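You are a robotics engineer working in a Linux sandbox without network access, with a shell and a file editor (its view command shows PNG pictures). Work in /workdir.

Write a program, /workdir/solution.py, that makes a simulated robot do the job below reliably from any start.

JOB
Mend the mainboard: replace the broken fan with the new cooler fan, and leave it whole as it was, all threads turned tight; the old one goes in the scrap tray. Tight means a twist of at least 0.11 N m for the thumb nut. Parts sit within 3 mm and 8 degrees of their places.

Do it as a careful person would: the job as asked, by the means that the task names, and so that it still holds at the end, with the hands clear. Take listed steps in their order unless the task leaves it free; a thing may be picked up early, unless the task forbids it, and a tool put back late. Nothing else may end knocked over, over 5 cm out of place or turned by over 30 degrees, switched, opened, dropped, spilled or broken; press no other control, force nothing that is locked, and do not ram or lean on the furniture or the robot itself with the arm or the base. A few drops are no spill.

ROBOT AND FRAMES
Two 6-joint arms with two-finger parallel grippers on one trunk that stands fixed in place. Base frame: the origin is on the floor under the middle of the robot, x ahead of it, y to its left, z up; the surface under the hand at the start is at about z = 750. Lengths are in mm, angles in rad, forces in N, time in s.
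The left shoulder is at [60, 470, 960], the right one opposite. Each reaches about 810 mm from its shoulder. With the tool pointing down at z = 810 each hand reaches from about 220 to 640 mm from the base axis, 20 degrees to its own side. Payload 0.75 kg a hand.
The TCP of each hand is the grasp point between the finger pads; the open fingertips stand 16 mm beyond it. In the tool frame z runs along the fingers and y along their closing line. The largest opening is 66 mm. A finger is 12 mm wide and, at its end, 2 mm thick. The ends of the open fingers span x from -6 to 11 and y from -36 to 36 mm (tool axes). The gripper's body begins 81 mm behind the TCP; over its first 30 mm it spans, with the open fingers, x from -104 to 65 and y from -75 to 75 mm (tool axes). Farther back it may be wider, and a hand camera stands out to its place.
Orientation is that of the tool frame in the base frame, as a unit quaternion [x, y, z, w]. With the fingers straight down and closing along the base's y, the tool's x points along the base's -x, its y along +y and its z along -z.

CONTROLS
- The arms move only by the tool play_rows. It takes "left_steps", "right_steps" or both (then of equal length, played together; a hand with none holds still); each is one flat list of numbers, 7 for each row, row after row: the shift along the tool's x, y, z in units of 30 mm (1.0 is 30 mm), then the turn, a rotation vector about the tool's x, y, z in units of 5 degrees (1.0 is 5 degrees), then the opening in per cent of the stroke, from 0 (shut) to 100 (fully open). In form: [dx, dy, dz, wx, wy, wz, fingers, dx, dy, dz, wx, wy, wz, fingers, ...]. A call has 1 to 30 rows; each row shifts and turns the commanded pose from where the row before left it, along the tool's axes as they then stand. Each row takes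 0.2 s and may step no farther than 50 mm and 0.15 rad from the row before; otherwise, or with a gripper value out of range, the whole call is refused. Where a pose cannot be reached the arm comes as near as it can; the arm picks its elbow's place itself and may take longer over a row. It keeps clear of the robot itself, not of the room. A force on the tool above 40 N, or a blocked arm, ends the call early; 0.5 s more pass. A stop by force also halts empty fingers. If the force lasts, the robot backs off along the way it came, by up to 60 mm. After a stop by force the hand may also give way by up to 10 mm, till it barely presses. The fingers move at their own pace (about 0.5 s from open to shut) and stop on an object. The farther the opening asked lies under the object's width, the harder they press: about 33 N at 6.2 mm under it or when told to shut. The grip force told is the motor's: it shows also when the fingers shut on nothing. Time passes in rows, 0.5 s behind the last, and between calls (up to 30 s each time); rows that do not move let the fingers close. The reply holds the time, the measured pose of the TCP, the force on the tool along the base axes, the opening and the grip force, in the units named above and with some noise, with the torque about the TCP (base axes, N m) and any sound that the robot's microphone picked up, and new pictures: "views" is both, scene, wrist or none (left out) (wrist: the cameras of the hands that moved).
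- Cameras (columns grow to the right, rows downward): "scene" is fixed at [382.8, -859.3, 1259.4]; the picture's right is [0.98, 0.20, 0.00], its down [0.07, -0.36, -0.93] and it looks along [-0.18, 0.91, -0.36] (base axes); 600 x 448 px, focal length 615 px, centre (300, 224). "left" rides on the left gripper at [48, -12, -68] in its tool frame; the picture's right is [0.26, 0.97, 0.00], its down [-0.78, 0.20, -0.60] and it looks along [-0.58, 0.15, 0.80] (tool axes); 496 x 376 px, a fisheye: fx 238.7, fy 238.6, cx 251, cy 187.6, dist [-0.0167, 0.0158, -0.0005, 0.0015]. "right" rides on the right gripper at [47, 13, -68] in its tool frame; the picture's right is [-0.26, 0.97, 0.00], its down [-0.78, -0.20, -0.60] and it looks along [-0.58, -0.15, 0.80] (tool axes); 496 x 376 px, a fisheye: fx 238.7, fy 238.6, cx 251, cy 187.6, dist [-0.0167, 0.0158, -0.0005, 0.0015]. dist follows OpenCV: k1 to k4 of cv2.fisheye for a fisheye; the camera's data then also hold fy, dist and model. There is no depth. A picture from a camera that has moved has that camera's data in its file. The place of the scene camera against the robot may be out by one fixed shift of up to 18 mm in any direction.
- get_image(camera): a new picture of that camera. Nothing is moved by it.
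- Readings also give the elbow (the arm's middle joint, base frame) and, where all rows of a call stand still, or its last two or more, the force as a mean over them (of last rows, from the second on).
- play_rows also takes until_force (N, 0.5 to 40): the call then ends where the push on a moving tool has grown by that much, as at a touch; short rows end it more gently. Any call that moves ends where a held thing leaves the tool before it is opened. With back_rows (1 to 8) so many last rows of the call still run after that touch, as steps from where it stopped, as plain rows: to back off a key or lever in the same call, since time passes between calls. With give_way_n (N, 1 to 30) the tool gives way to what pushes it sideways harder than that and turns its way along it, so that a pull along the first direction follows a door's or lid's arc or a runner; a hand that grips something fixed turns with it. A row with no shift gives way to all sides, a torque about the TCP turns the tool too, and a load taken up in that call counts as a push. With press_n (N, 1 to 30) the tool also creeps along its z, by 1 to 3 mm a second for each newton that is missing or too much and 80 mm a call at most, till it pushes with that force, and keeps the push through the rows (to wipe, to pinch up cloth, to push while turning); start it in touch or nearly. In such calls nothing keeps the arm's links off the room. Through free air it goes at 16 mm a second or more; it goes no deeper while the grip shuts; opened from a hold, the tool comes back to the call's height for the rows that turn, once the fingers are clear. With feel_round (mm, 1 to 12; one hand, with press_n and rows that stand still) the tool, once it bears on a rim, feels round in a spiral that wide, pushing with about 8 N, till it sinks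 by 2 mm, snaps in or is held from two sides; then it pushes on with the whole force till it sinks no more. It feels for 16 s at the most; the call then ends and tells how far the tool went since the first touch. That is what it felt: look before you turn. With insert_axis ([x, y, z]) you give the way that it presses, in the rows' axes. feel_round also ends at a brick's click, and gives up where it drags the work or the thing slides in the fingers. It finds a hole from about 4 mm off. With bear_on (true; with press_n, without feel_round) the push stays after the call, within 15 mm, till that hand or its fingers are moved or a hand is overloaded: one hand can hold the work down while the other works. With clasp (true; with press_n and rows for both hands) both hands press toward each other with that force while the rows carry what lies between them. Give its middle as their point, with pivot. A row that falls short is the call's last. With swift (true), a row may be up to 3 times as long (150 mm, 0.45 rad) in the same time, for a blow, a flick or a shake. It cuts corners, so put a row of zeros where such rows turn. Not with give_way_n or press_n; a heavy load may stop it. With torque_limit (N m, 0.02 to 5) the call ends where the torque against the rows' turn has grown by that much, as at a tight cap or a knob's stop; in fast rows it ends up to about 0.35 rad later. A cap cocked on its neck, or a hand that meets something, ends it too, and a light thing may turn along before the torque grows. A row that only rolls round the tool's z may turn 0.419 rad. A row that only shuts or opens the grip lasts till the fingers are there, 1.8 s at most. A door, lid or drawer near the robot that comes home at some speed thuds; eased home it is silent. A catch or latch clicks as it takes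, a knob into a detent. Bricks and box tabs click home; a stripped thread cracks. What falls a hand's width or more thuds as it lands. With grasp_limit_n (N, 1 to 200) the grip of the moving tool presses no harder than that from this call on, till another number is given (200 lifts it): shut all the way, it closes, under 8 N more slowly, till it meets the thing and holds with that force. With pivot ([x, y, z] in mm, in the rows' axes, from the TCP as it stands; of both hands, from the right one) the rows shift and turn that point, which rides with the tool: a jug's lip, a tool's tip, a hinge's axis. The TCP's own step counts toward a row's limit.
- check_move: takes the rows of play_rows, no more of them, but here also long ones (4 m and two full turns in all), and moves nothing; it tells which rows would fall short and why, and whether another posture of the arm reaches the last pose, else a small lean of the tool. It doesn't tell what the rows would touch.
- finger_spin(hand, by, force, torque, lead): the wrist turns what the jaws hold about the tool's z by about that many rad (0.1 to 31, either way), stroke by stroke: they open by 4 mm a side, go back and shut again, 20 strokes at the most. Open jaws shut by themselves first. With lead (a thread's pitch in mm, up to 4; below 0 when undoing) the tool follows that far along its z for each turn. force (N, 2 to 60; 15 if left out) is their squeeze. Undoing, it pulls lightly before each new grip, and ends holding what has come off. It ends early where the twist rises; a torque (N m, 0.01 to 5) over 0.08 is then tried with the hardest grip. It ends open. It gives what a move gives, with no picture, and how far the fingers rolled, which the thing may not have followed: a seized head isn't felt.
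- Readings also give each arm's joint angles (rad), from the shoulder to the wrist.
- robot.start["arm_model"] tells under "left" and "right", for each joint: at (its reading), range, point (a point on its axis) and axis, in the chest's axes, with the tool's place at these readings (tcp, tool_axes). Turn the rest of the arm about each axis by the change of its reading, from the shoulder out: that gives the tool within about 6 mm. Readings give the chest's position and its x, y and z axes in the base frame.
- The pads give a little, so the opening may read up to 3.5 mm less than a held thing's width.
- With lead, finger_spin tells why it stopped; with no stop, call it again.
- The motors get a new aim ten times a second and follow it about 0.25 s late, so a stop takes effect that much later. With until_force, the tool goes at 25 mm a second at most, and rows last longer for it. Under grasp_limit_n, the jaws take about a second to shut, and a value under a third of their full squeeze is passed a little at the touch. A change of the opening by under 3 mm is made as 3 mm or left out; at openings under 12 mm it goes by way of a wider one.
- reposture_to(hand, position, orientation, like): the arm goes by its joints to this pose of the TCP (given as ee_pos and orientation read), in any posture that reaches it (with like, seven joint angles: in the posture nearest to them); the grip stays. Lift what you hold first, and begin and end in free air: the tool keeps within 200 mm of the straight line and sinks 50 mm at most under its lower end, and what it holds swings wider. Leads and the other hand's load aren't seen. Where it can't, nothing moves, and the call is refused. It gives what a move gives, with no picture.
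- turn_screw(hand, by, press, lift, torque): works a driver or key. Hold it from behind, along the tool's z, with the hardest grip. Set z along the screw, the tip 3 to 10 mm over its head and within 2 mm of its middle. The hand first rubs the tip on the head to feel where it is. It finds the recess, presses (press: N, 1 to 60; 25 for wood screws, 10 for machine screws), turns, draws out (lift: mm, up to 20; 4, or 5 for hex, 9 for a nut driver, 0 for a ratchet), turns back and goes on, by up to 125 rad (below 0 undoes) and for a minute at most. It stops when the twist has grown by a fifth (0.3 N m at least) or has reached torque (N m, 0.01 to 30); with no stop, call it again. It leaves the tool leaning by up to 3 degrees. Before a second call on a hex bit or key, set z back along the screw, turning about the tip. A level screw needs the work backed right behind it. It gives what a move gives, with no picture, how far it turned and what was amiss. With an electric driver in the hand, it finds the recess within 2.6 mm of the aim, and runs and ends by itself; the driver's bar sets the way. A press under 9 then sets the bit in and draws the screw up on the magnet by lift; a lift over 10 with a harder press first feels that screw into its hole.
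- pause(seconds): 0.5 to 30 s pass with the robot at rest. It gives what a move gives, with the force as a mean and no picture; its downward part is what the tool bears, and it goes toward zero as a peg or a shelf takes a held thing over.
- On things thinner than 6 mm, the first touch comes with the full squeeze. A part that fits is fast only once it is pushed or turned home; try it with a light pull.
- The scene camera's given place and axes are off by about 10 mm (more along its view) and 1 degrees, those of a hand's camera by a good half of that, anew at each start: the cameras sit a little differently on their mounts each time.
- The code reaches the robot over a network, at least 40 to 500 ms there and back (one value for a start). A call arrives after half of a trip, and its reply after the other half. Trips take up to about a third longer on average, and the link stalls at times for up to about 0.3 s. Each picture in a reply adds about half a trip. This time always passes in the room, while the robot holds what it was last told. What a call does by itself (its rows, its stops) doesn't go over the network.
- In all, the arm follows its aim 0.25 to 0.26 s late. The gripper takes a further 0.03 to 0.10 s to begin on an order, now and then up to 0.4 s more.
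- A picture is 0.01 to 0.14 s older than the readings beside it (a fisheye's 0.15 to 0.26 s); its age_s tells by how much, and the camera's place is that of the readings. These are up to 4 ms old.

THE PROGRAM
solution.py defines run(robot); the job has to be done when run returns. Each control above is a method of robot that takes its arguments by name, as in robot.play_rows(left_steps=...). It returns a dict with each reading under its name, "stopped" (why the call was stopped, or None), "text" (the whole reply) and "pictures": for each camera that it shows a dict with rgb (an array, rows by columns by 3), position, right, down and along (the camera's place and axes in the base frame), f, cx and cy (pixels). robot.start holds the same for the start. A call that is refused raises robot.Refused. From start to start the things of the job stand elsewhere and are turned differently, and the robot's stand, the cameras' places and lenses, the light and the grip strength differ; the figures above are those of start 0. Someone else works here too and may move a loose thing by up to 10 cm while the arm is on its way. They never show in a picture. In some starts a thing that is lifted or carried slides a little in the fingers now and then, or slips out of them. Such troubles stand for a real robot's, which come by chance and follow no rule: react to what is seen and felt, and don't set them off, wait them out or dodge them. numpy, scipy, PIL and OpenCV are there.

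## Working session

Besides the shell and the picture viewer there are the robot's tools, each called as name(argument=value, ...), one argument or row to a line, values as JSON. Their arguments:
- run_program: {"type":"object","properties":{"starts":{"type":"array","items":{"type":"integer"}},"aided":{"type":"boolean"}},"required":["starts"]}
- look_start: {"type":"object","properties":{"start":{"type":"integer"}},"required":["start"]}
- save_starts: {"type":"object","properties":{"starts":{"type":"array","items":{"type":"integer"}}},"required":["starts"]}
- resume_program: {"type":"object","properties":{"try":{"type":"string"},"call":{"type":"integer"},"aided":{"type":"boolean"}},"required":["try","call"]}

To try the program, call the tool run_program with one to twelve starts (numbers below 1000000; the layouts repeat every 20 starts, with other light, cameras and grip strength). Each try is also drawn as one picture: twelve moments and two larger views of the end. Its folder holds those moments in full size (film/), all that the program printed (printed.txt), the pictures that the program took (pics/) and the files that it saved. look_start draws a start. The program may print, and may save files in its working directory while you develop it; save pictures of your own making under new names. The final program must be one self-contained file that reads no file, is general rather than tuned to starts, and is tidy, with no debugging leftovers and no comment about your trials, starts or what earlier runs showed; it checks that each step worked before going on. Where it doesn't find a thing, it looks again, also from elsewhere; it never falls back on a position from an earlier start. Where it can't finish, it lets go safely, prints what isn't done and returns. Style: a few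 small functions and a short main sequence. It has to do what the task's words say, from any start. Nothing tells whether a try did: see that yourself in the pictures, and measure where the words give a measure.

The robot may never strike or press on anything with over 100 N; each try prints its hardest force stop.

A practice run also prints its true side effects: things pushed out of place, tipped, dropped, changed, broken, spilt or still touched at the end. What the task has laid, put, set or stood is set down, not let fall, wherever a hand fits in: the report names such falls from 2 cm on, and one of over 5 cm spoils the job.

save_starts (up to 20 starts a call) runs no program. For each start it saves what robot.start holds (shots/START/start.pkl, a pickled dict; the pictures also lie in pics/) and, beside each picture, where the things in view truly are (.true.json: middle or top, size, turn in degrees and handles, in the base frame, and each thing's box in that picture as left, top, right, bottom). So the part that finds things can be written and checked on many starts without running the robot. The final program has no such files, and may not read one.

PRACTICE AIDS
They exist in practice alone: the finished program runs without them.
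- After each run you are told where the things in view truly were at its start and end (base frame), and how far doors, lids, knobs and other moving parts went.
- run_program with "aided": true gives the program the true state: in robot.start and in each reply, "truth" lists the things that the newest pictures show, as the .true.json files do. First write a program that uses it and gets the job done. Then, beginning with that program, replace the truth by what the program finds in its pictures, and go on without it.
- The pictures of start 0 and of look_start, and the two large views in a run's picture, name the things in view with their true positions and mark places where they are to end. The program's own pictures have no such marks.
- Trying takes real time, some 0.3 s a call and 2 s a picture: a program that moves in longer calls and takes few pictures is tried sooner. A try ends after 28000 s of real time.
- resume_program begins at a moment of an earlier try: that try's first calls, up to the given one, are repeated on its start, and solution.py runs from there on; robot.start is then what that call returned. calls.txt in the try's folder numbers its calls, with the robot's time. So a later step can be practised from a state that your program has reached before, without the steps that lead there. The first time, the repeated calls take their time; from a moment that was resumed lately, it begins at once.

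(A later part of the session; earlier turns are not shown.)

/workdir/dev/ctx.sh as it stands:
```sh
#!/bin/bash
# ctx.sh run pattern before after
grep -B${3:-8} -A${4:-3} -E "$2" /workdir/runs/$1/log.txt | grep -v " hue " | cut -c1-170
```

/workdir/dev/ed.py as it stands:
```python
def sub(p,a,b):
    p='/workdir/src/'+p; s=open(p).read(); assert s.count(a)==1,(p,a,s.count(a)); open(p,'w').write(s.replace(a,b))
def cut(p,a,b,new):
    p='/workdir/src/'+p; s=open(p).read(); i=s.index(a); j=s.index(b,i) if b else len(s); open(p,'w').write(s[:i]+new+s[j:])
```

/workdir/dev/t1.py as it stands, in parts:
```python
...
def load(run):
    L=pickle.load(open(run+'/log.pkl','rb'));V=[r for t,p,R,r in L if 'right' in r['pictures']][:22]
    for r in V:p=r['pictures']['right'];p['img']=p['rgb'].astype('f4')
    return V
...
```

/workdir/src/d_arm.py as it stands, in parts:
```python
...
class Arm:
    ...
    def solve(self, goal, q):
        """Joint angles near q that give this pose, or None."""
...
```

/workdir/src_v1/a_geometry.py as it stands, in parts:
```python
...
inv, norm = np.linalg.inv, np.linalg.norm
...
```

```bash
cd /workdir
python3 dev/rep.py 020 2>&1 | cut -c1-170 | awk '!s[substr($0,6,60)]++'
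```

```text
--- 020_start10 1435 
120 big look_at<views_round 41 cooler fan 0.82 [ 2.32 -2.81 -4.08  0.35 -0.04  0.26]
752 big set_down<shift 444 cooler fan 0.59 [-0.58 -0.02 -3.47 -0.02  4.4  -0.07]
{'cooler f': 0.59, 'thumb nu': 0.65, 'spacer': 0.62, 'grille': 0.69, 'dust fil': 0.75, 'air duct': 0.8, 'broken f': 0.8} pecks 2 lineups 6 board 0.71
--- 020_start11 1628 
 449   settled 11 [0.15 1.1  1.23]
924 caught put_on air duct   slide 3 [ 0.02  0.48  2.19  0.23 -0.03  0.61] [-2.9, -2.8, 9.2]
925 caught put_on air duct   slide 4 [ 0.09  0.36  1.96 -0.05  0.03  0.59] [-2.3, -2.5, 8.5]
985 caught put_on dust filter   slide 3 [ 0.87  0.31 19.03  0.06 -0.2  -0.18] [-0.1, -2.1, 16.1]
986 caught put_on dust filter   slide 4 [ 0.7   0.24 19.1   0.22 -0.1  -0.07] [1.0, -0.6, 14.0]
999 caught put_on dust filter   slide 3 [ 0.8   0.57 20.07  0.21 -0.15 -0.12] [-2.7, -3.5, 10.0]
1000 caught put_on dust filter   slide 4 [ 0.85  0.62 19.92  0.2  -0.14 -0.12] [1.9, 2.9, 11.4]
1173 WORDS stops so far: 1, the hardest at 40 N | stopped in row 4 (right hand): the force on the tool passed its limit at 40 N (the readings are from
1173 MISHAP stopped in row 4 (right hand): the force on the tool passed its limit at 40 N (the readings are from after the stop); the commanded pose i
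1174 WORDS stops so far: 1, the hardest at 40 N
{'cooler f': 0.71, 'thumb nu': 0.75, 'spacer': 0.7, 'grille': 0.75, 'dust fil': 0.82, 'air duct': 0.81, 'broken f': 0.81} pecks 2 lineups 9 board 0.75
--- 020_start12 1373 
835 caught put_on air duct   slide 3 [ 0.88  0.44 33.54  0.16 -0.12  0.55] [-3.5, -3.1, 11.0]
836 caught put_on air duct   slide 4 [ 0.31 -0.51 30.15 -0.23  0.22 -0.15] [4.3, 2.4, 3.8]
939 caught put_on grille   slide 3 [ 1.    0.57  9.75  0.22 -0.35 -0.23] [-1.2, -1.2, 10.4]
940 caught put_on grille   slide 4 [ 0.6   0.39  9.92  0.01 -0.3   0.82] [1.6, 0.1, 9.5]
{'cooler f': 0.67, 'thumb nu': 0.71, 'spacer': 0.61, 'grille': 0.71, 'dust fil': 0.88, 'air duct': 0.8, 'broken f': 0.77} pecks 2 lineups 7 board 0.72
--- 020_start13 1632 
122 big look_at<views_round 40 cooler fan 0.73 [ 1.83 -0.93 -4.37 -0.26 -0.02 -2.54]
 391   settled 11 [-1.22  1.12  0.85]
810 big take_from_bench<shift 454 cooler fan 0.8 [-2.21  1.21  3.97 -0.07 -0.34 -1.46]
859 big take_from_bench<put_on 487 cooler fan 0.74 [ 0.9  -0.28 -3.07 -0.07 -0.22  0.06]
892 caught put_on cooler fan   slide 3 [ 0.23  0.41 47.64 -0.08  0.26  0.04] [-1.8, -1.3, 12.7]
893 caught put_on cooler fan   slide 4 [ 0.34  0.57 47.69  0.05  0.03  0.03] [1.5, 1.4, 15.6]
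910 caught put_on cooler fan   slide 3 [ 0.48 -0.2  48.17 -0.05  0.13  0.81] [-4.6, -3.5, 6.3]
912 caught put_on cooler fan   slide 4 [ 0.89  0.3  47.92  0.   -0.08 -0.51] [4.9, 5.0, 11.3]
923 caught put_on cooler fan   slide 3 [-0.34 -0.12 43.18 -0.17  0.35 -0.14] [-1.8, -1.4, 1.6]
1037 caught put_on dust filter   slide 3 [ 0.44  0.66 19.39  0.06 -0.08 -0.07] [-2.7, -2.0, 11.2]
1038 caught put_on dust filter   slide 4 [ 0.45  0.47 19.39 -0.11 -0.01  0.01] [-3.8, -2.5, 8.0]
1051 caught put_on dust filter   slide 3 [ 0.54  1.17 18.72  0.35 -0.09 -0.02] [-1.8, -2.3, 11.5]
1052 caught put_on dust filter   slide 4 [ 0.55  1.1  18.72  0.35 -0.09 -0.03] [-1.9, -0.5, 10.0]
1068 caught put_on dust filter   slide 3 [ 0.83  0.58 18.92  0.01  0.1   0.4 ] [-4.2, -3.6, 9.3]
1069 caught put_on dust filter   slide 4 [ 0.43  0.62 17.76  0.09 -0.07  0.12] [6.7, 5.6, 11.8]
1085 caught put_on dust filter   slide 3 [ 0.41  0.45 18.88  0.27 -0.12 -0.03] [-4.8, -4.2, 11.4]
1086 caught put_on dust filter   slide 4 [ 0.29  0.32 18.86 -0.09  0.15  0.25] [-1.4, -2.5, 8.5]
1107 caught put_on dust filter   slide 3 [ 0.51  0.8  19.48  0.33 -0.19 -0.01] [-4.2, -4.5, 8.7]
1109 caught put_on dust filter   slide 4 [-0.42 -0.21 16.69 -0.41  0.19 -0.19] [1.5, 0.8, 2.6]
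{'cooler f': 0.65, 'thumb nu': 0.76, 'spacer': 0.66, 'grille': 0.71, 'dust fil': 0.81, 'air duct': 0.77, 'broken f': 0.76} pecks 2 lineups 12 board 0.78
--- 020_start14 1704 
772 big take_from_bench<scrap 386 broken fan 0.85 [-0.3  -0.64  3.37  0.06  0.47 -0.54]
 846   settled 11 [ 1.91 -1.95  2.82]
914 big over_seat<put_on 469 cooler fan 0.76 [-0.38  0.13 -3.44  0.38  2.13  0.51]
941 caught put_on cooler fan   slide 3 [ 0.26  0.9  47.27 -0.01  0.17  0.08] [-4.2, -5.7, 12.9]
942 caught put_on cooler fan   slide 4 [ 0.4   0.95 47.11 -0.01  0.18  0.01] [1.1, 0.8, 15.4]
953 caught put_on cooler fan   slide 3 [ 0.41  0.37 47.05 -0.16  0.14  0.19] [-1.3, -0.9, 6.6]
954 caught put_on cooler fan   slide 4 [ 0.22 -0.26 44.28 -0.15  0.13 -0.29] [3.3, 3.0, 2.9]
1230   settled 11 [-1.43 -0.75 -0.88]
1478 MISHAP the thumb nut is not where it was call 836
{'cooler f': 0.7, 'thumb nu': 0.75, 'spacer': 0.71, 'grille': 0.74, 'dust fil': 0.82, 'air duct': 0.87, 'broken f': 0.85} pecks 2 lineups 7 board 0.79
--- 020_start15  141 
   8 WORDS the left wrist leant on something, up to 17 N
  11 WORDS the left wrist leant on something, up to 14 N
  12 WORDS the left wrist leant on something, up to 13 N
  18 WORDS the left wrist leant on something, up to 12 N
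  21 WORDS the left wrist leant on something, up to 11 N
  28 WORDS the left wrist leant on something, up to 10 N
  39 WORDS the left wrist leant on something, up to 9 N
  54 WORDS the left wrist leant on something, up to 8 N
 137 WORDS the left wrist leant on something, up to 17 N | stops so far: 1 | stopped in row 13 (left hand): the arm was blocked; the commanded pose is
 137 TROUBLE stopped in row 13 (left hand): the arm was blocked; the commanded pose is now the measured one
 138 WORDS the left wrist leant on something, up to 27 N | stops so far: 2 | stopped in row 3 (left hand): the arm was blocked; the commanded pose is 
 139 WORDS stops so far: 2
{} pecks 0 lineups 0 board 0.74
--- 020_start16 1774 
 332   settled 11 [ 0.51 -0.58  1.56]
929 big take_from_bench<put_on 472 cooler fan 0.82 [-1.81  0.5   3.18  0.01 -0.41 -0.02]
1057 caught put_on air duct   slide 3 [ 0.9   0.75 33.61  0.3  -0.09  0.01] [-4.9, -5.3, 10.8]
1058 caught put_on air duct   slide 4 [ 0.9   0.87 33.64  0.29 -0.08  0.01] [1.7, 2.0, 9.6]
1134 caught put_on dust filter   slide 3 [ 0.91  0.72 19.45  0.35 -0.33 -0.1 ] [-2.4, -3.9, 9.6]
1136 caught put_on dust filter   slide 4 [ 0.85  0.82 19.26  0.33 -0.29 -0.11] [1.6, 0.3, 11.5]
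1313   settled 11 [-0.01 -1.13 -1.21]
{'cooler f': 0.62, 'thumb nu': 0.73, 'spacer': 0.55, 'grille': 0.71, 'dust fil': 0.81, 'air duct': 0.81, 'broken f': 0.81} pecks 2 lineups 8 board 0.83
--- 020_start17 1576 
126 big look_at<views_round 41 cooler fan 0.6 [ 0.28 -2.7  -4.61  0.02  0.09 -0.19]
 309   settled 11 [1.57 0.1  1.2 ]
790 caught put_on cooler fan   slide 3 [-0.08 -0.29 46.36  0.14  0.14 -0.13] [0.7, 1.4, 2.2]
791 caught put_on cooler fan   slide 4 [-0.09 -0.37 46.29  0.14  0.14 -0.13] [3.7, 2.4, 2.8]
811 caught put_on cooler fan   slide 3 [ 0.89 -0.28 47.85 -0.05 -0.06 -0.15] [-6.9, -5.3, 15.2]
812 caught put_on cooler fan   slide 4 [ 0.83 -0.39 47.95 -0.07 -0.02 -0.16] [-1.7, -2.3, 14.4]
885 caught put_on air duct   slide 3 [ 0.49 -0.13 33.    0.28  0.01 -0.11] [-4.1, -3.3, 21.0]
887 caught put_on air duct   slide 4 [ 0.35 -0.26 33.08  0.3  -0.06 -0.1 ] [-1.4, -2.1, 20.8]
1017 caught put_on grille   slide 3 [-0.12 -0.26  5.29  0.15  0.29 -0.31] [1.6, 0.2, 1.7]
1291 WORDS stopped in row 4 (right hand): the held thing left the tool; the commanded pose is now the measured one
1291 MISHAP stopped in row 4 (right hand): the held thing left the tool; the commanded pose is now the measured one call 780
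1316 MISHAP stopped in row 3 (right hand): the force on the tool passed its limit at 40 N (the readings are from after the stop); the commanded pose i
1355 MISHAP stopped in row 3 (right hand): the held thing left the tool; the commanded pose is now the measured one call 820
{'cooler f': 0.6, 'thumb nu': 0.71, 'spacer': 0.72, 'grille': 0.8, 'dust fil': 0.86, 'air duct': 0.84, 'broken f': 0.81} pecks 2 lineups 9 board 0.73
--- 020_start6 1420 
774 big take_from_bench<put_on 451 cooler fan 0.73 [ 1.21  0.07 -3.28 -0.04 -0.42  0.29]
926 caught put_on dust filter   slide 3 [ 0.55  0.27 18.84  0.23 -0.26 -0.1 ] [-4.1, -5.2, 9.6]
926 caught put_on dust filter   slide 4 [-0.75 -0.52 14.68 -0.26  0.46 -0.09] [2.1, 0.7, 3.6]
{'cooler f': 0.62, 'thumb nu': 0.73, 'spacer': 0.63, 'grille': 0.7, 'dust fil': 0.79, 'air duct': 0.83, 'broken f': 0.83} pecks 2 lineups 6 board 0.73
--- 020_start7  637 
 601 MISHAP stopped in row 5 (left hand): the force on the tool passed its limit at 40 N (the readings are from after the stop); the commanded pose is
 605 WORDS stops so far: 2, the hardest at 41 N | stopped in row 6 (left hand): the force on the tool passed its limit at 41 N (the readings are from 
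 605 MISHAP stopped in row 6 (left hand): the force on the tool passed its limit at 41 N (the readings are from after the stop); the commanded pose is
 606 WORDS stops so far: 2, the hardest at 41 N
 609 WORDS stops so far: 3, the hardest at 42 N | stopped in row 6 (left hand): the force on the tool passed its limit at 42 N (the readings are from 
 610 WORDS stops so far: 3, the hardest at 42 N
 613 WORDS the left wrist leant on something, up to 43 N | hardest press of base, trunk or arm so far: 42 N | stops so far: 4, the hardest at 42 N | s
 613 MISHAP stopped in row 7 (left hand): the arm was blocked (hand on something outside); the commanded pose is now the measured one call 351
 615 WORDS the left wrist leant on something, up to 13 N | hardest press of base, trunk or arm so far: 42 N | stops so far: 4, the hardest at 42 N
 616 WORDS the left wrist leant on something, up to 12 N | hardest press of base, trunk or arm so far: 42 N | stops so far: 4, the hardest at 42 N
 617 WORDS the left wrist leant on something, up to 48 N | hardest press of base, trunk or arm so far: 47 N | stops so far: 5, the hardest at 42 N | s
 617 MISHAP stopped in row 5 (left hand): the arm was blocked (hand on something outside); the commanded pose is now the measured one call 354
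 618 WORDS the left wrist leant on something, up to 21 N | hardest press of base, trunk or arm so far: 47 N | stops so far: 5, the hardest at 42 N
 620 WORDS the left wrist leant on something, up to 9 N | hardest press of base, trunk or arm so far: 47 N | stops so far: 5, the hardest at 42 N
 621 WORDS the left wrist leant on something, up to 47 N | hardest press of base, trunk or arm so far: 47 N | stops so far: 6, the hardest at 42 N | s
 621 MISHAP stopped in row 6 (left hand): the arm was blocked (hand on something outside); the commanded pose is now the measured one call 357
 622 WORDS the left wrist leant on something, up to 27 N | hardest press of base, trunk or arm so far: 47 N | stops so far: 6, the hardest at 42 N
 624 WORDS the left wrist leant on something, up to 11 N | hardest press of base, trunk or arm so far: 47 N | stops so far: 6, the hardest at 42 N
 627 WORDS the left wrist leant on something, up to 24 N | hardest press of base, trunk or arm so far: 47 N | stops so far: 7, the hardest at 42 N
 629 WORDS the left wrist leant on something, up to 49 N | hardest press of base, trunk or arm so far: 47 N | stops so far: 8, the hardest at 42 N | s
 631 WORDS the left wrist leant on something, up to 16 N | hardest press of base, trunk or arm so far: 47 N | stops so far: 8, the hardest at 42 N
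 632 WORDS the left wrist leant on something, up to 7 N | hardest press of base, trunk or arm so far: 47 N | stops so far: 8, the hardest at 42 N
 635 WORDS the left wrist leant on something, up to 20 N | hardest press of base, trunk or arm so far: 47 N | stops so far: 9, the hardest at 42 N
 636 WORDS the left wrist leant on something, up to 6 N | hardest press of base, trunk or arm so far: 47 N | stops so far: 9, the hardest at 42 N
 637 TROUBLE too many mishaps with the broken fan
{'cooler f': 0.82, 'thumb nu': 0.8, 'spacer': 0.71, 'grille': 0.83, 'dust fil': 0.88, 'air duct': 0.87} pecks 0 lineups 0 board 0.78
--- 020_start8  783 
142 big look_at<views_round 41 cooler fan 0.69 [ 0.15 -1.12 -4.48  0.38  0.    1.84]
 516 MISHAP something is in the right hand's way call 215
 542 MISHAP something is in the right hand's way call 226
 571 MISHAP something is in the right hand's way call 239
 601 MISHAP something is in the right hand's way call 253
 628 MISHAP something is in the right hand's way call 265
 656 MISHAP something is in the right hand's way call 277
 685 MISHAP something is in the right hand's way call 290
 713 MISHAP something is in the right hand's way call 303
 749 MISHAP something is in the right hand's way call 321
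 783 MISHAP something is in the right hand's way call 338
 783 TROUBLE too many mishaps with the spacer
{'cooler f': 0.69, 'thumb nu': 0.7} pecks 0 lineups 0 board 0.75
--- 020_start9 1933 
128 big look_at<views_round 40 cooler fan 0.76 [ 0.69 -0.16 -3.06 -0.23 -0.05  1.91]
995 big take_from_bench<put_on 501 cooler fan 0.67 [ 1.14  0.08 -3.15 -0.09 -0.23  0.03]
998 big take_from_bench<put_on 503 cooler fan 0.81 [-1.48  0.31  3.33 -0.19 -0.4  -0.03]
1035   settled 11 [0.99 0.9  0.94]
1046 caught put_on cooler fan   slide 3 [ 0.41  0.37 47.23  0.15 -0.16  0.04] [-2.6, -2.6, 5.1]
1047 caught put_on cooler fan   slide 4 [ 0.29  0.13 47.35 -0.11  0.05  0.03] [-1.3, -2.3, 3.0]
1062 caught put_on cooler fan   slide 3 [ 0.66  0.46 48.2   0.35 -0.11  0.41] [-3.8, -2.7, 6.6]
1064 caught put_on cooler fan   slide 4 [ 0.67  0.4  48.12  0.32 -0.14  0.37] [4.9, 4.0, 9.6]
1075 caught put_on cooler fan   slide 3 [ 1.49  0.63 47.92 -0.02  0.05 -0.25] [1.7, 0.9, 12.8]
1076 caught put_on cooler fan   slide 4 [ 1.32  0.4  48.13  0.4  -0.25 -0.09] [4.1, 1.2, 11.2]
1090 caught put_on cooler fan   slide 3 [ 0.4   0.38 48.25  0.03  0.01  0.66] [-0.9, -2.4, 7.5]
1091 caught put_on cooler fan   slide 4 [ 0.15 -0.84 44.21 -0.4   0.31 -0.33] [4.0, 2.5, 2.4]
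1178 caught put_on air duct   slide 3 [ 0.27  0.08 30.14 -0.24  0.36  0.15] [-7.0, -6.6, -0.4]
1430 MISHAP the thumb nut is not where it was call 776
{'cooler f': 0.62, 'thumb nu': 0.72, 'spacer': 0.66, 'grille': 0.66, 'dust fil': 0.79, 'air duct': 0.78, 'broken f': 0.79} pecks 3 lineups 9 board 0.79
```

View /workdir/runs/020_start7/film.png

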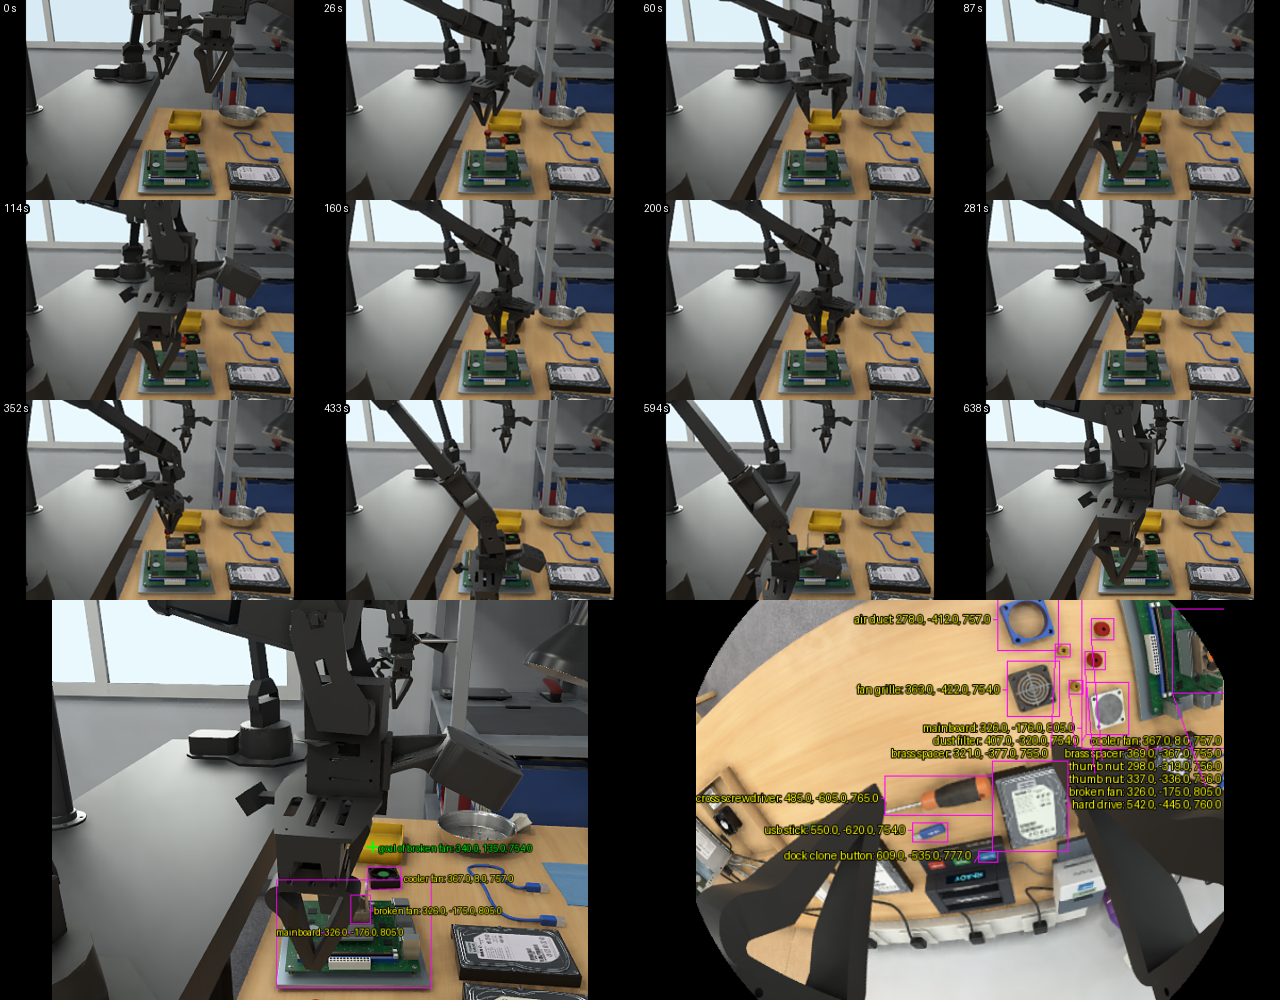

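```bash
cd /workdir && python3 - <<'EOF'
import json,cv2,numpy as np,pickle
ims=[]
for s in range(20):
    th={t['name']:t for c in('scene','left','right') for t in json.load(open(f'shots/{s}/pics/000_{c}.true.json'))['things']}
    st=pickle.load(open(f'shots/{s}/start.pkl','rb'))
    print(s,'dish',th.get('steel parts dish',{}).get('centre'),'screwdr',th.get('cross screwdriver',{}).get('centre'),'L',st['left_ee_pos'],'R',st['right_ee_pos'],'scene',np.round(st['pictures']['scene']['position']))
    im=cv2.imread(f'shots/{s}/pics/000_scene.png');im=cv2.resize(im,(390,291));cv2.putText(im,str(s),(5,25),0,.9,(255,0,255),2);ims.append(im)
cv2.imwrite('v/z.png',np.vstack([np.hstack(ims[i:i+5]) for i in range(0,20,5)]))
EOF
```

```text
0 dish None screwdr [435.0, -455.0, 765.0] L [351.8, 20.1, 991.7] R [395.1, -469.6, 1034.7] scene [ 383. -859. 1259.]
1 dish None screwdr [485.0, -555.0, 765.0] L [283.1, 52.7, 1042.4] R [402.0, -331.9, 1036.3] scene [ 721.  555. 1051.]
2 dish None screwdr [535.0, -505.0, 765.0] L [282.1, 62.1, 1062.9] R [397.7, -333.5, 1029.0] scene [ 242. -698. 1320.]
3 dish None screwdr None L [349.3, 43.7, 992.1] R [405.1, -362.3, 1066.4] scene [ 234. -806. 1189.]
4 dish None screwdr [485.0, -455.0, 765.0] L [349.8, 37.6, 992.3] R [366.6, -281.0, 1033.0] scene [  64. -708. 1142.]
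5 dish [590.0, 135.0, 771.0] screwdr None L [351.5, -1.3, 991.5] R [306.6, -422.5, 1075.9] scene [ 246. -882. 1132.]
6 dish None screwdr None L [348.8, 45.3, 992.4] R [344.8, -281.7, 1023.2] scene [ 536. -710. 1089.]
7 dish None screwdr None L [287.5, -5.8, 991.8] R [402.3, -390.9, 1086.1] scene [ 368. -814. 1205.]
8 dish [540.0, 185.0, 771.0] screwdr None L [352.9, -2.2, 992.1] R [311.2, -408.8, 1019.6] scene [ 205. -832. 1175.]
9 dish None screwdr None L [284.6, 47.8, 1062.5] R [339.7, -242.2, 1102.1] scene [ -43. -357. 1471.]
10 dish None screwdr None L [285.7, -32.9, 991.9] R [287.6, -304.4, 1120.2] scene [  291. -1133.  1280.]
11 dish [540.0, 235.0, 771.0] screwdr None L [347.0, 60.0, 1017.2] R [300.3, -186.6, 1097.4] scene [ 542. -653. 1053.]
12 dish None screwdr None L [287.5, -7.9, 1019.7] R [326.9, -260.4, 1114.8] scene [ 455. -725. 1111.]
13 dish None screwdr None L [349.7, 40.0, 1013.9] R [368.7, -248.2, 1037.6] scene [ 834. -308. 1354.]
14 dish None screwdr None L [351.4, 20.8, 991.8] R [347.0, -310.7, 1101.0] scene [  44. -722. 1133.]
15 dish None screwdr None L [286.2, -23.8, 992.1] R [306.0, -327.1, 1043.1] scene [ 305. -832. 1097.]
16 dish None screwdr None L [348.7, 52.0, 1035.6] R [339.7, -243.1, 1038.6] scene [ 350. -711. 1137.]
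17 dish [540.0, 185.0, 771.0] screwdr None L [285.1, -35.4, 991.7] R [326.7, -415.4, 1121.6] scene [ 299. -855. 1139.]
18 dish None screwdr [485.0, -555.0, 765.0] L [287.5, 17.0, 1067.2] R [389.1, -378.4, 1072.5] scene [ 279. -819. 1162.]
19 dish None screwdr None L [283.8, 48.7, 1060.6] R [315.2, -274.3, 1117.8] scene [ 356. -726. 1139.]
```

View /workdir/v/z.png

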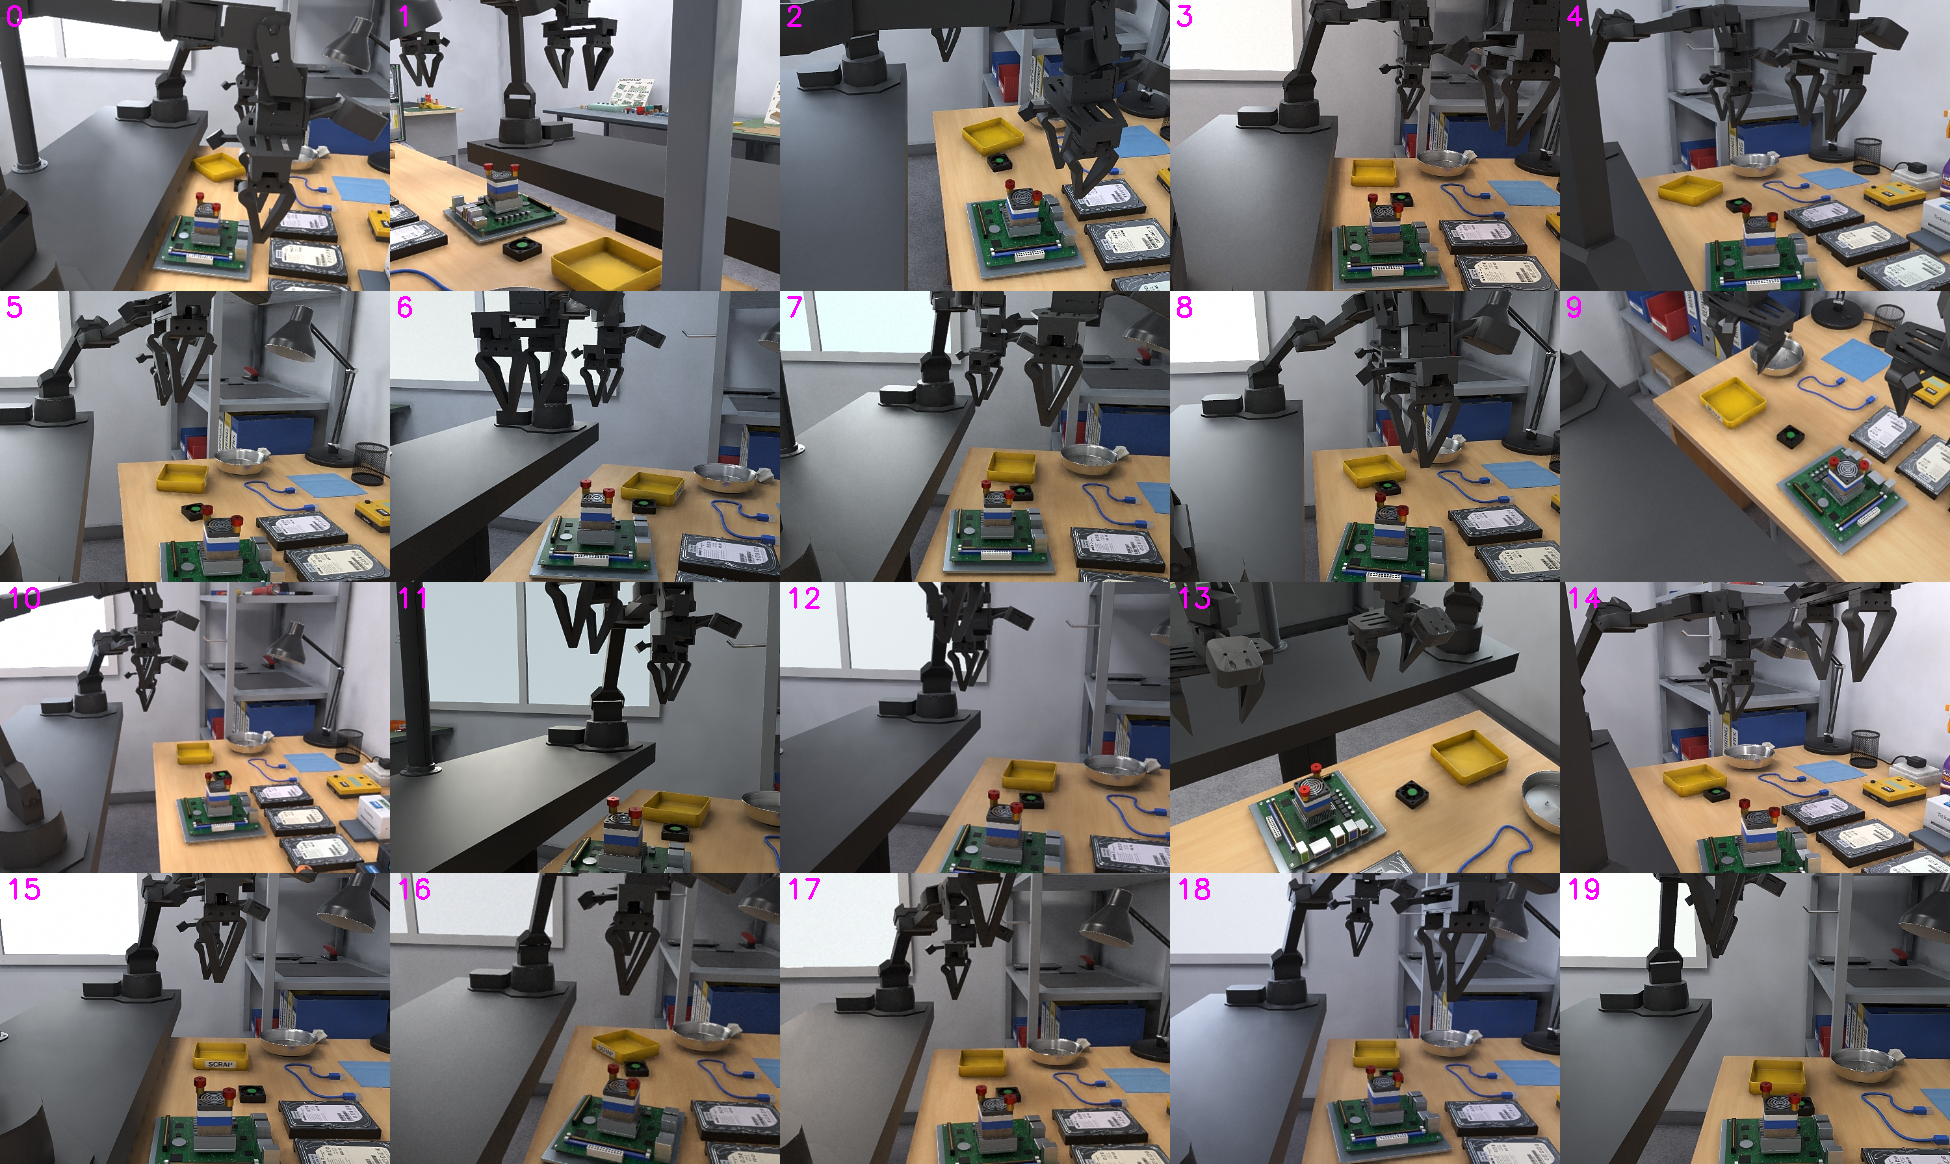

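```bash
cd /workdir && python3 - <<'EOF'
import cv2,numpy as np
ims=[]
for s in (10,14,11,19,5,12):
    im=cv2.imread(f'shots/{s}/pics/000_scene.png')[:300,270:];im=cv2.resize(im,None,fx=2,fy=2,interpolation=cv2.INTER_CUBIC)
    for x in range(300,600,50): cv2.line(im,(2*(x-270),0),(2*(x-270),8),(0,255,255),1);cv2.putText(im,str(x),(2*(x-270)-12,20),0,.4,(0,255,255),1)
    cv2.putText(im,str(s),(5,595),0,.9,(255,0,255),2);ims.append(im)
cv2.imwrite('v/z.png',np.vstack([np.hstack(ims[i:i+3]) for i in range(0,6,3)]))
EOF
grep -B6 -m1 MISHAP runs/020_start7/log.txt | cut -c1-150
```

```text
 594   peaks [0.92]
 594   fit air duct 0.97 0.97 0 [ 0.52 -0.51  0.1  -0.15 -0.21 -0.25]
 594     hue air duct 220.05 0.69
 594 seen air duct [ 273.34 -409.39  748.14    0.      0.      7.11]
 594 ===== scrap broken fan call 339
 601 WORDS stops so far: 1, the hardest at 40 N | stopped in row 5 (left hand): the force on the tool passed its limit at 40 N (the readings are from 
 601 MISHAP stopped in row 5 (left hand): the force on the tool passed its limit at 40 N (the readings are from after the stop); the commanded pose is
```

View /workdir/v/z.png

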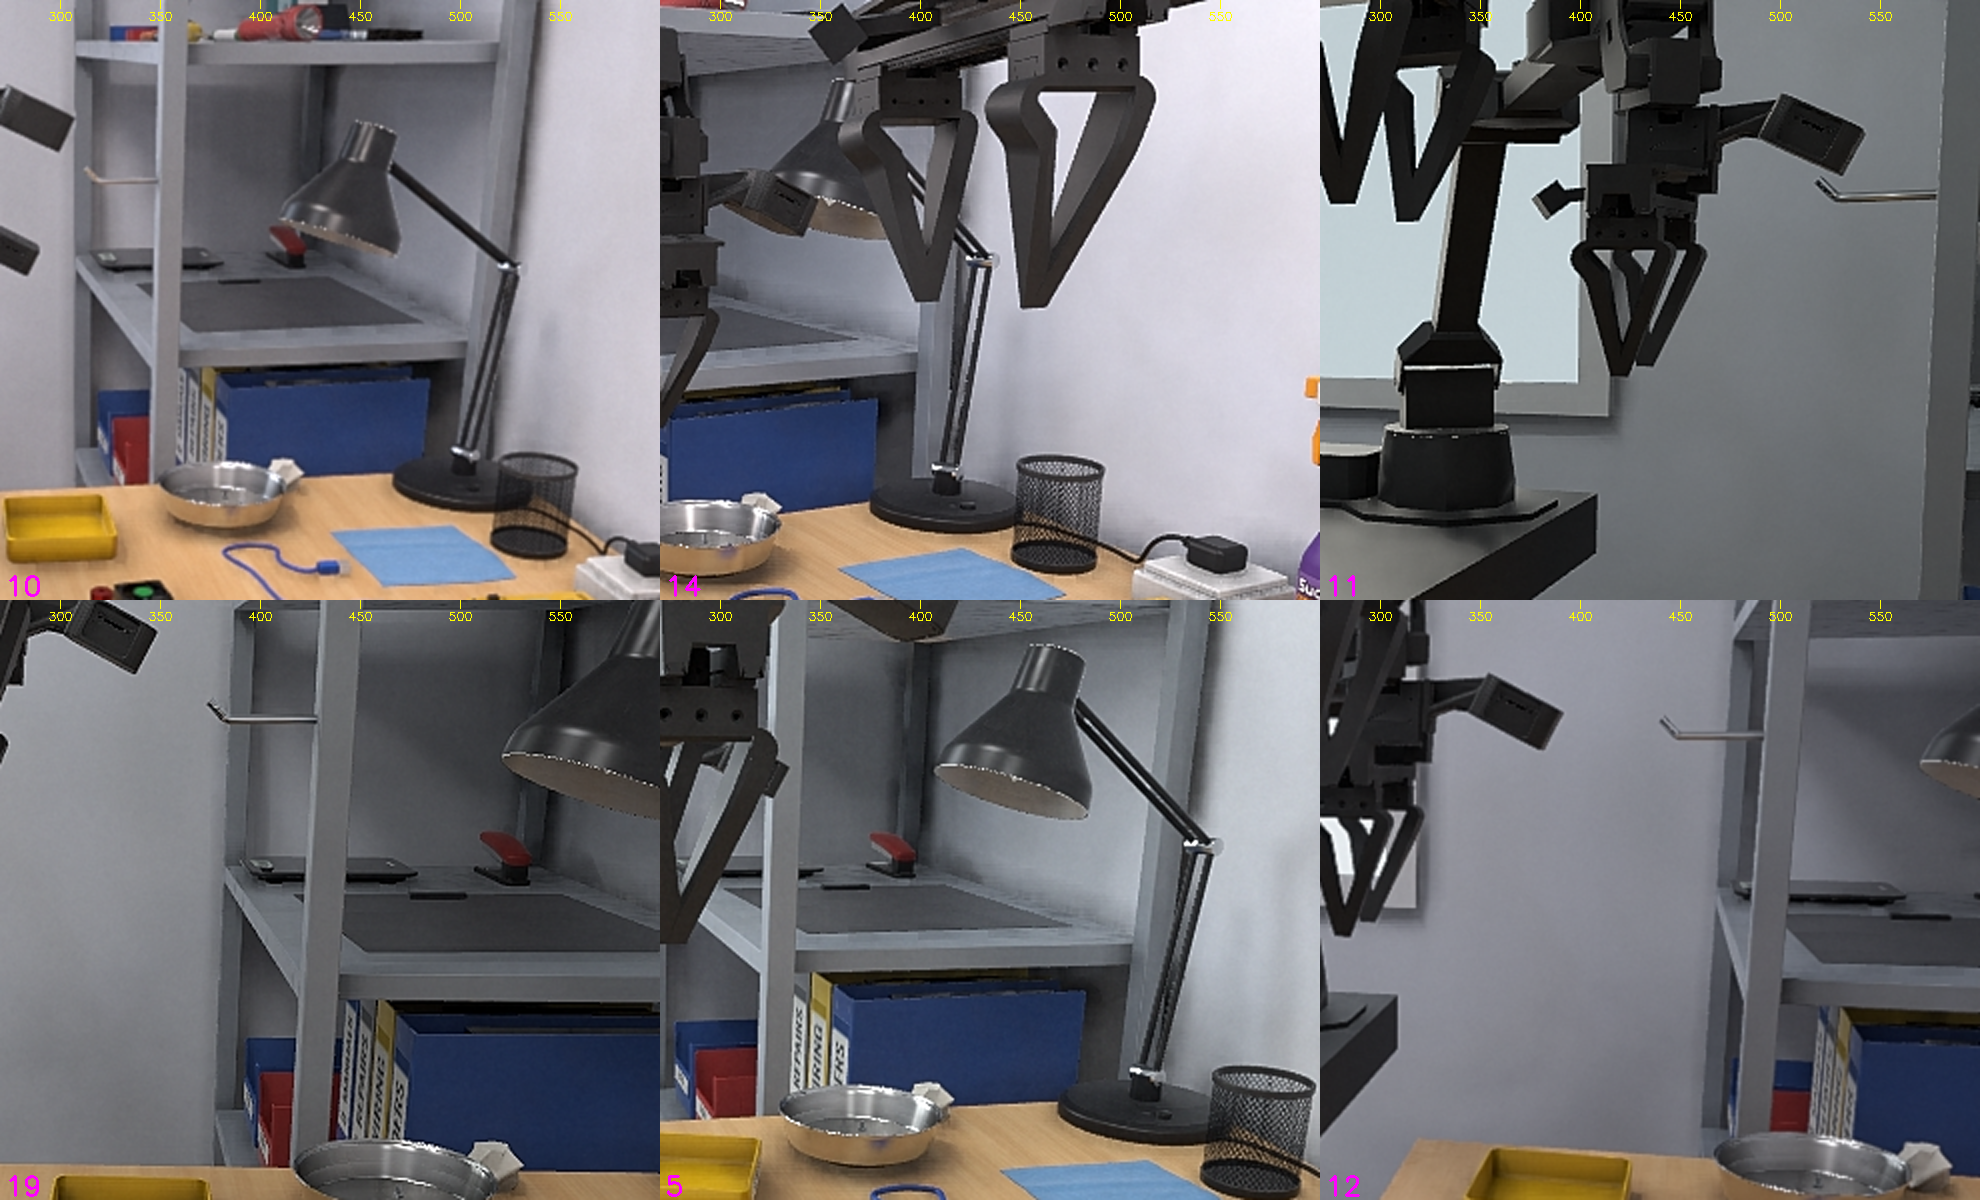

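```bash
cd /workdir && python3 - <<'EOF'
import json,numpy as np,pickle
np.set_printoptions(precision=0,suppress=True)
off={}
for s in range(20):
    th=[t for c in('scene','left','right') for t in json.load(open(f'shots/{s}/pics/000_{c}.true.json'))['things']]
    for t in th:
        for n,c in (('cross screwdriver',(435,-455)),('patch lead',(502,159)),('steel parts dish',(490,335)),('dock clone button',(559,-385))):
            if t['name']==n: off[s]=np.r_[np.round((np.array(t['centre'][:2])-c)/50)*50,0]
print({s:tuple(map(int,o[:2])) for s,o in off.items()})
cell={10:(0,0),14:(660,0),11:(1320,0),19:(0,600),5:(660,600),12:(1320,600)}
def ray(s,x,y):
    p=pickle.load(open(f'shots/{s}/start.pkl','rb'))['pictures']['scene'];u=(x-cell[s][0])/2+270;v=(y-cell[s][1])/2
    d=np.array(p['along'])+np.array(p['right'])*(u-p['cx'])/p['f']+np.array(p['down'])*(v-p['cy'])/p['f']
    return np.array(p['position'])-off[s],d/np.linalg.norm(d)
def tri(name,obs):
    R=[ray(*o) for o in obs if o[0] in off];A=sum(np.eye(3)-np.outer(d,d) for p,d in R);b=sum((np.eye(3)-np.outer(d,d))@p for p,d in R);x=np.linalg.solve(A,b)
    print(name,x,[round(np.linalg.norm(np.cross(x-p,d))) for p,d in R])
tri('hook tip',[(10,86,168),(11,1818,180),(19,210,703),(12,1662,718)])
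tri('hook root',[(10,158,180),(11,1938,195),(19,316,720),(12,1762,736)])
tri('lamp front',[(10,279,222),(14,775,180),(19,502,758),(5,935,772),(12,1920,765)])
tri('dish rim',[(10,222,482),(14,705,520),(5,862,1105),(19,393,1165),(12,1810,1160)])
for s,x,y in ((11,1863,130),(11,1845,175),(11,1782,95),(19,157,625),(12,1562,710),(11,1533,205),(11,1620,375)):
    p,d=ray(s,x,y);L=np.array(pickle.load(open(f'shots/{s}/start.pkl','rb'))['left_ee_pos']);p=p+off[s];print(s,p+d*(L[1]-p[1])/d[1]-L)
EOF
```

```text
{0: (0, 0), 1: (50, -100), 2: (100, -50), 3: (0, -50), 4: (50, 0), 5: (100, -200), 6: (100, -50), 7: (50, -150), 8: (50, -150), 9: (100, -50), 10: (150, -150), 11: (50, -100), 12: (100, -100), 13: (100, -50), 14: (50, 0), 15: (0, -150), 16: (50, -50), 17: (50, -150), 18: (50, -100), 19: (100, -150)}
hook tip [ 364.  626. 1127.] [18, 22, 18, 13]
hook root [ 460.  627. 1111.] [18, 24, 16, 16]
lamp front [ 502.  202. 1097.] [3, 7, 12, 14, 7]
dish rim [474. 275. 803.] [2, 13, 3, 12, 6]
11 [151.   0. 110.]
11 [144.   0.  87.]
11 [110.   0. 130.]
19 [101.   0. 124.]
12 [111.   0. 105.]
11 [-29.   0.  75.]
11 [ 26.   0. -24.]
```

```bash
cd /workdir && python3 - <<'EOF'
import cv2,numpy as np
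ims=[]
for s in (1,4,6,8,0,16):
    im=cv2.imread(f'shots/{s}/pics/000_scene.png');ims.append(im)
cv2.imwrite('v/z.png',np.vstack([np.hstack(ims[i:i+3]) for i in range(0,6,3)]))
EOF
```

```text
(no output)
```

View /workdir/v/z.png

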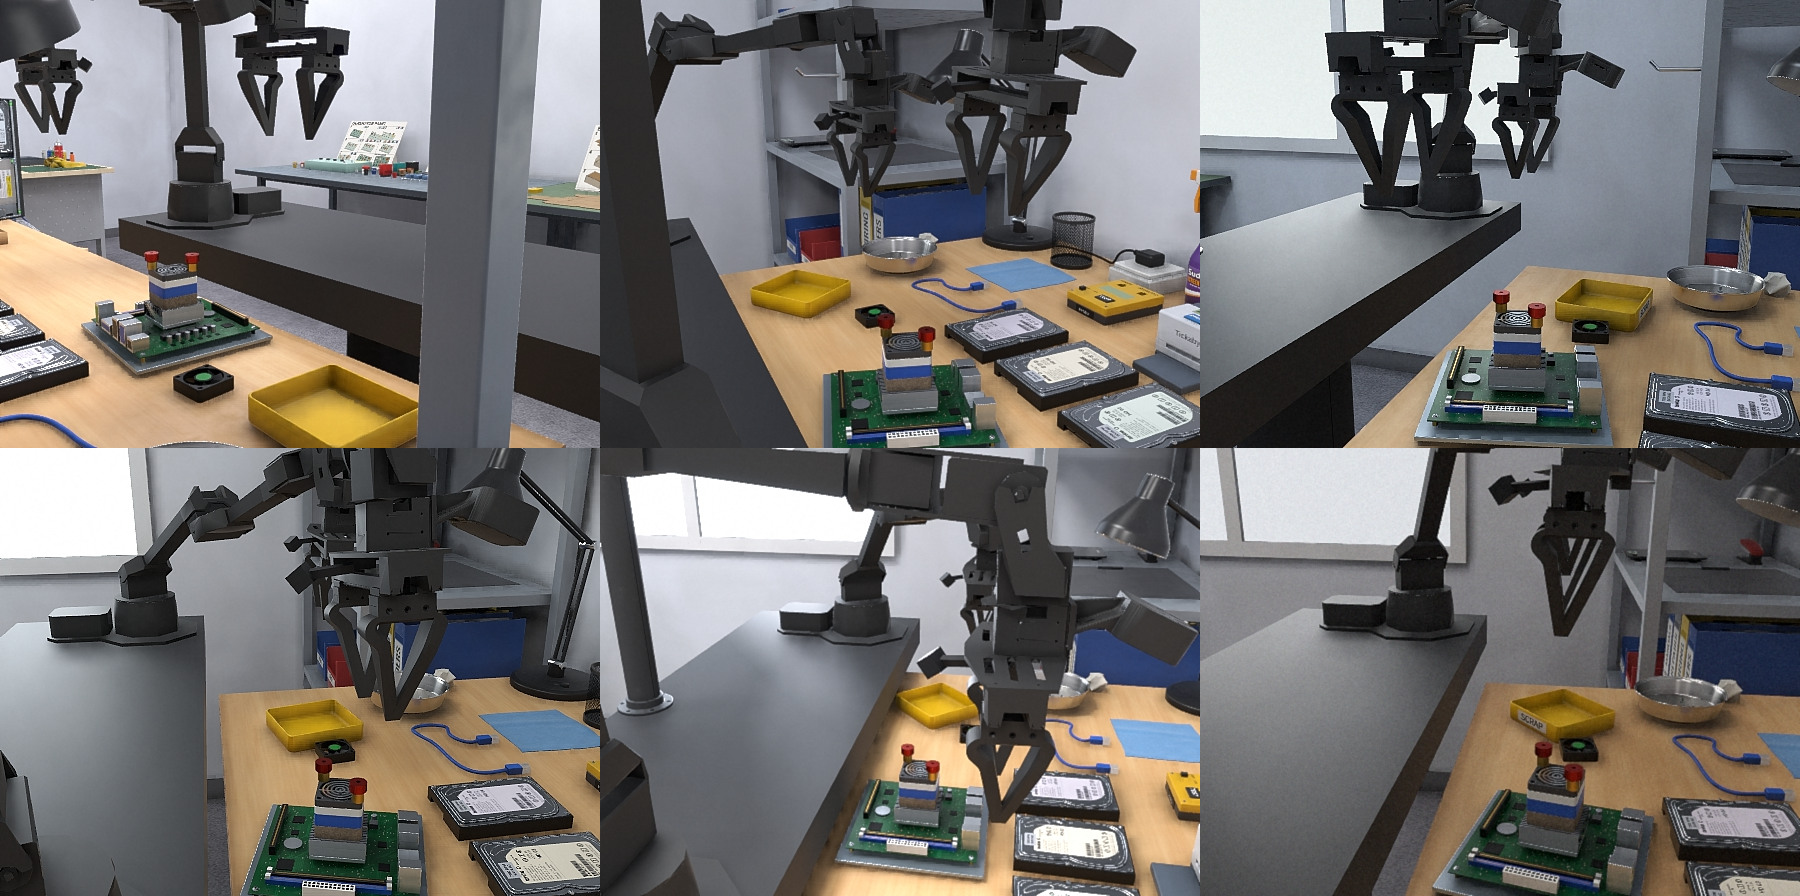

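```bash
cd /workdir && python3 - <<'EOF'
import json,numpy as np,pickle
np.set_printoptions(precision=0,suppress=True)
off={0: (0, 0), 1: (50, -100), 2: (100, -50), 3: (0, -50), 4: (50, 0), 5: (100, -200), 6: (100, -50), 7: (50, -150), 8: (50, -150), 9: (100, -50), 10: (150, -150), 11: (50, -100), 12: (100, -100), 13: (100, -50), 14: (50, 0), 15: (0, -150), 16: (50, -50), 17: (50, -150), 18: (50, -100), 19: (100, -150)}
cell={10:(0,0),14:(660,0),11:(1320,0),19:(0,600),5:(660,600),12:(1320,600)}
c2={1:(0,0),4:(600,0),6:(1200,0),8:(0,448),0:(600,448),16:(1200,448)}
def ray(s,x,y):
    p=pickle.load(open(f'shots/{s}/start.pkl','rb'))['pictures']['scene']
    u,v=((x-cell[s][0])/2+270,(y-cell[s][1])/2) if s in cell else (x-c2[s][0],y-c2[s][1])
    d=np.array(p['along'])+np.array(p['right'])*(u-p['cx'])/p['f']+np.array(p['down'])*(v-p['cy'])/p['f']
    return np.array(p['position'])-np.r_[off[s],0],d/np.linalg.norm(d)
def tri(name,obs):
    R=[ray(*o) for o in obs if o[0] in off];A=sum(np.eye(3)-np.outer(d,d) for p,d in R);b=sum((np.eye(3)-np.outer(d,d))@p for p,d in R);x=np.linalg.solve(A,b)
    print(name,x,[round(np.linalg.norm(np.cross(x-p,d))) for p,d in R])
tri('hook tip',[(10,86,168),(11,1818,180),(19,210,703),(12,1662,718),(4,797,68),(6,1651,61)])
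tri('hook root',[(10,158,180),(11,1938,195),(19,316,720),(12,1762,736),(4,835,75),(6,1701,68),(1,440,-60)][:-1])
tri('lamp front',[(10,279,222),(14,775,180),(19,502,758),(5,935,772),(12,1920,765),(6,1767,78),(0,1097,526),(16,1737,497)])
tri('lamp rim by 1',[(10,279,222),(14,775,180),(19,502,758),(5,935,772),(12,1920,765),(6,1767,78),(0,1097,526),(16,1737,497),(1,78,38)])
tri('lamp cap',[(10,374,123),(14,838,82),(5,1058,648),(4,970,31),(0,1158,475)])
tri('post',[(1,475,200),(6,1700,200),(4,845,205)])
EOF
```

```text
hook tip [ 358.  534. 1131.] [12, 35, 17, 9, 13, 29]
hook root [ 448.  546. 1116.] [14, 36, 14, 11, 13, 31]
lamp front [ 507.  207. 1101.] [5, 3, 11, 18, 9, 15, 18, 21]
lamp rim by 1 [ 508.  218. 1100.] [4, 8, 10, 17, 8, 16, 18, 23, 17]
lamp cap [ 595.  241. 1185.] [10, 3, 18, 8, 14]
post [421. 461. 921.] [86, 25, 75]
```

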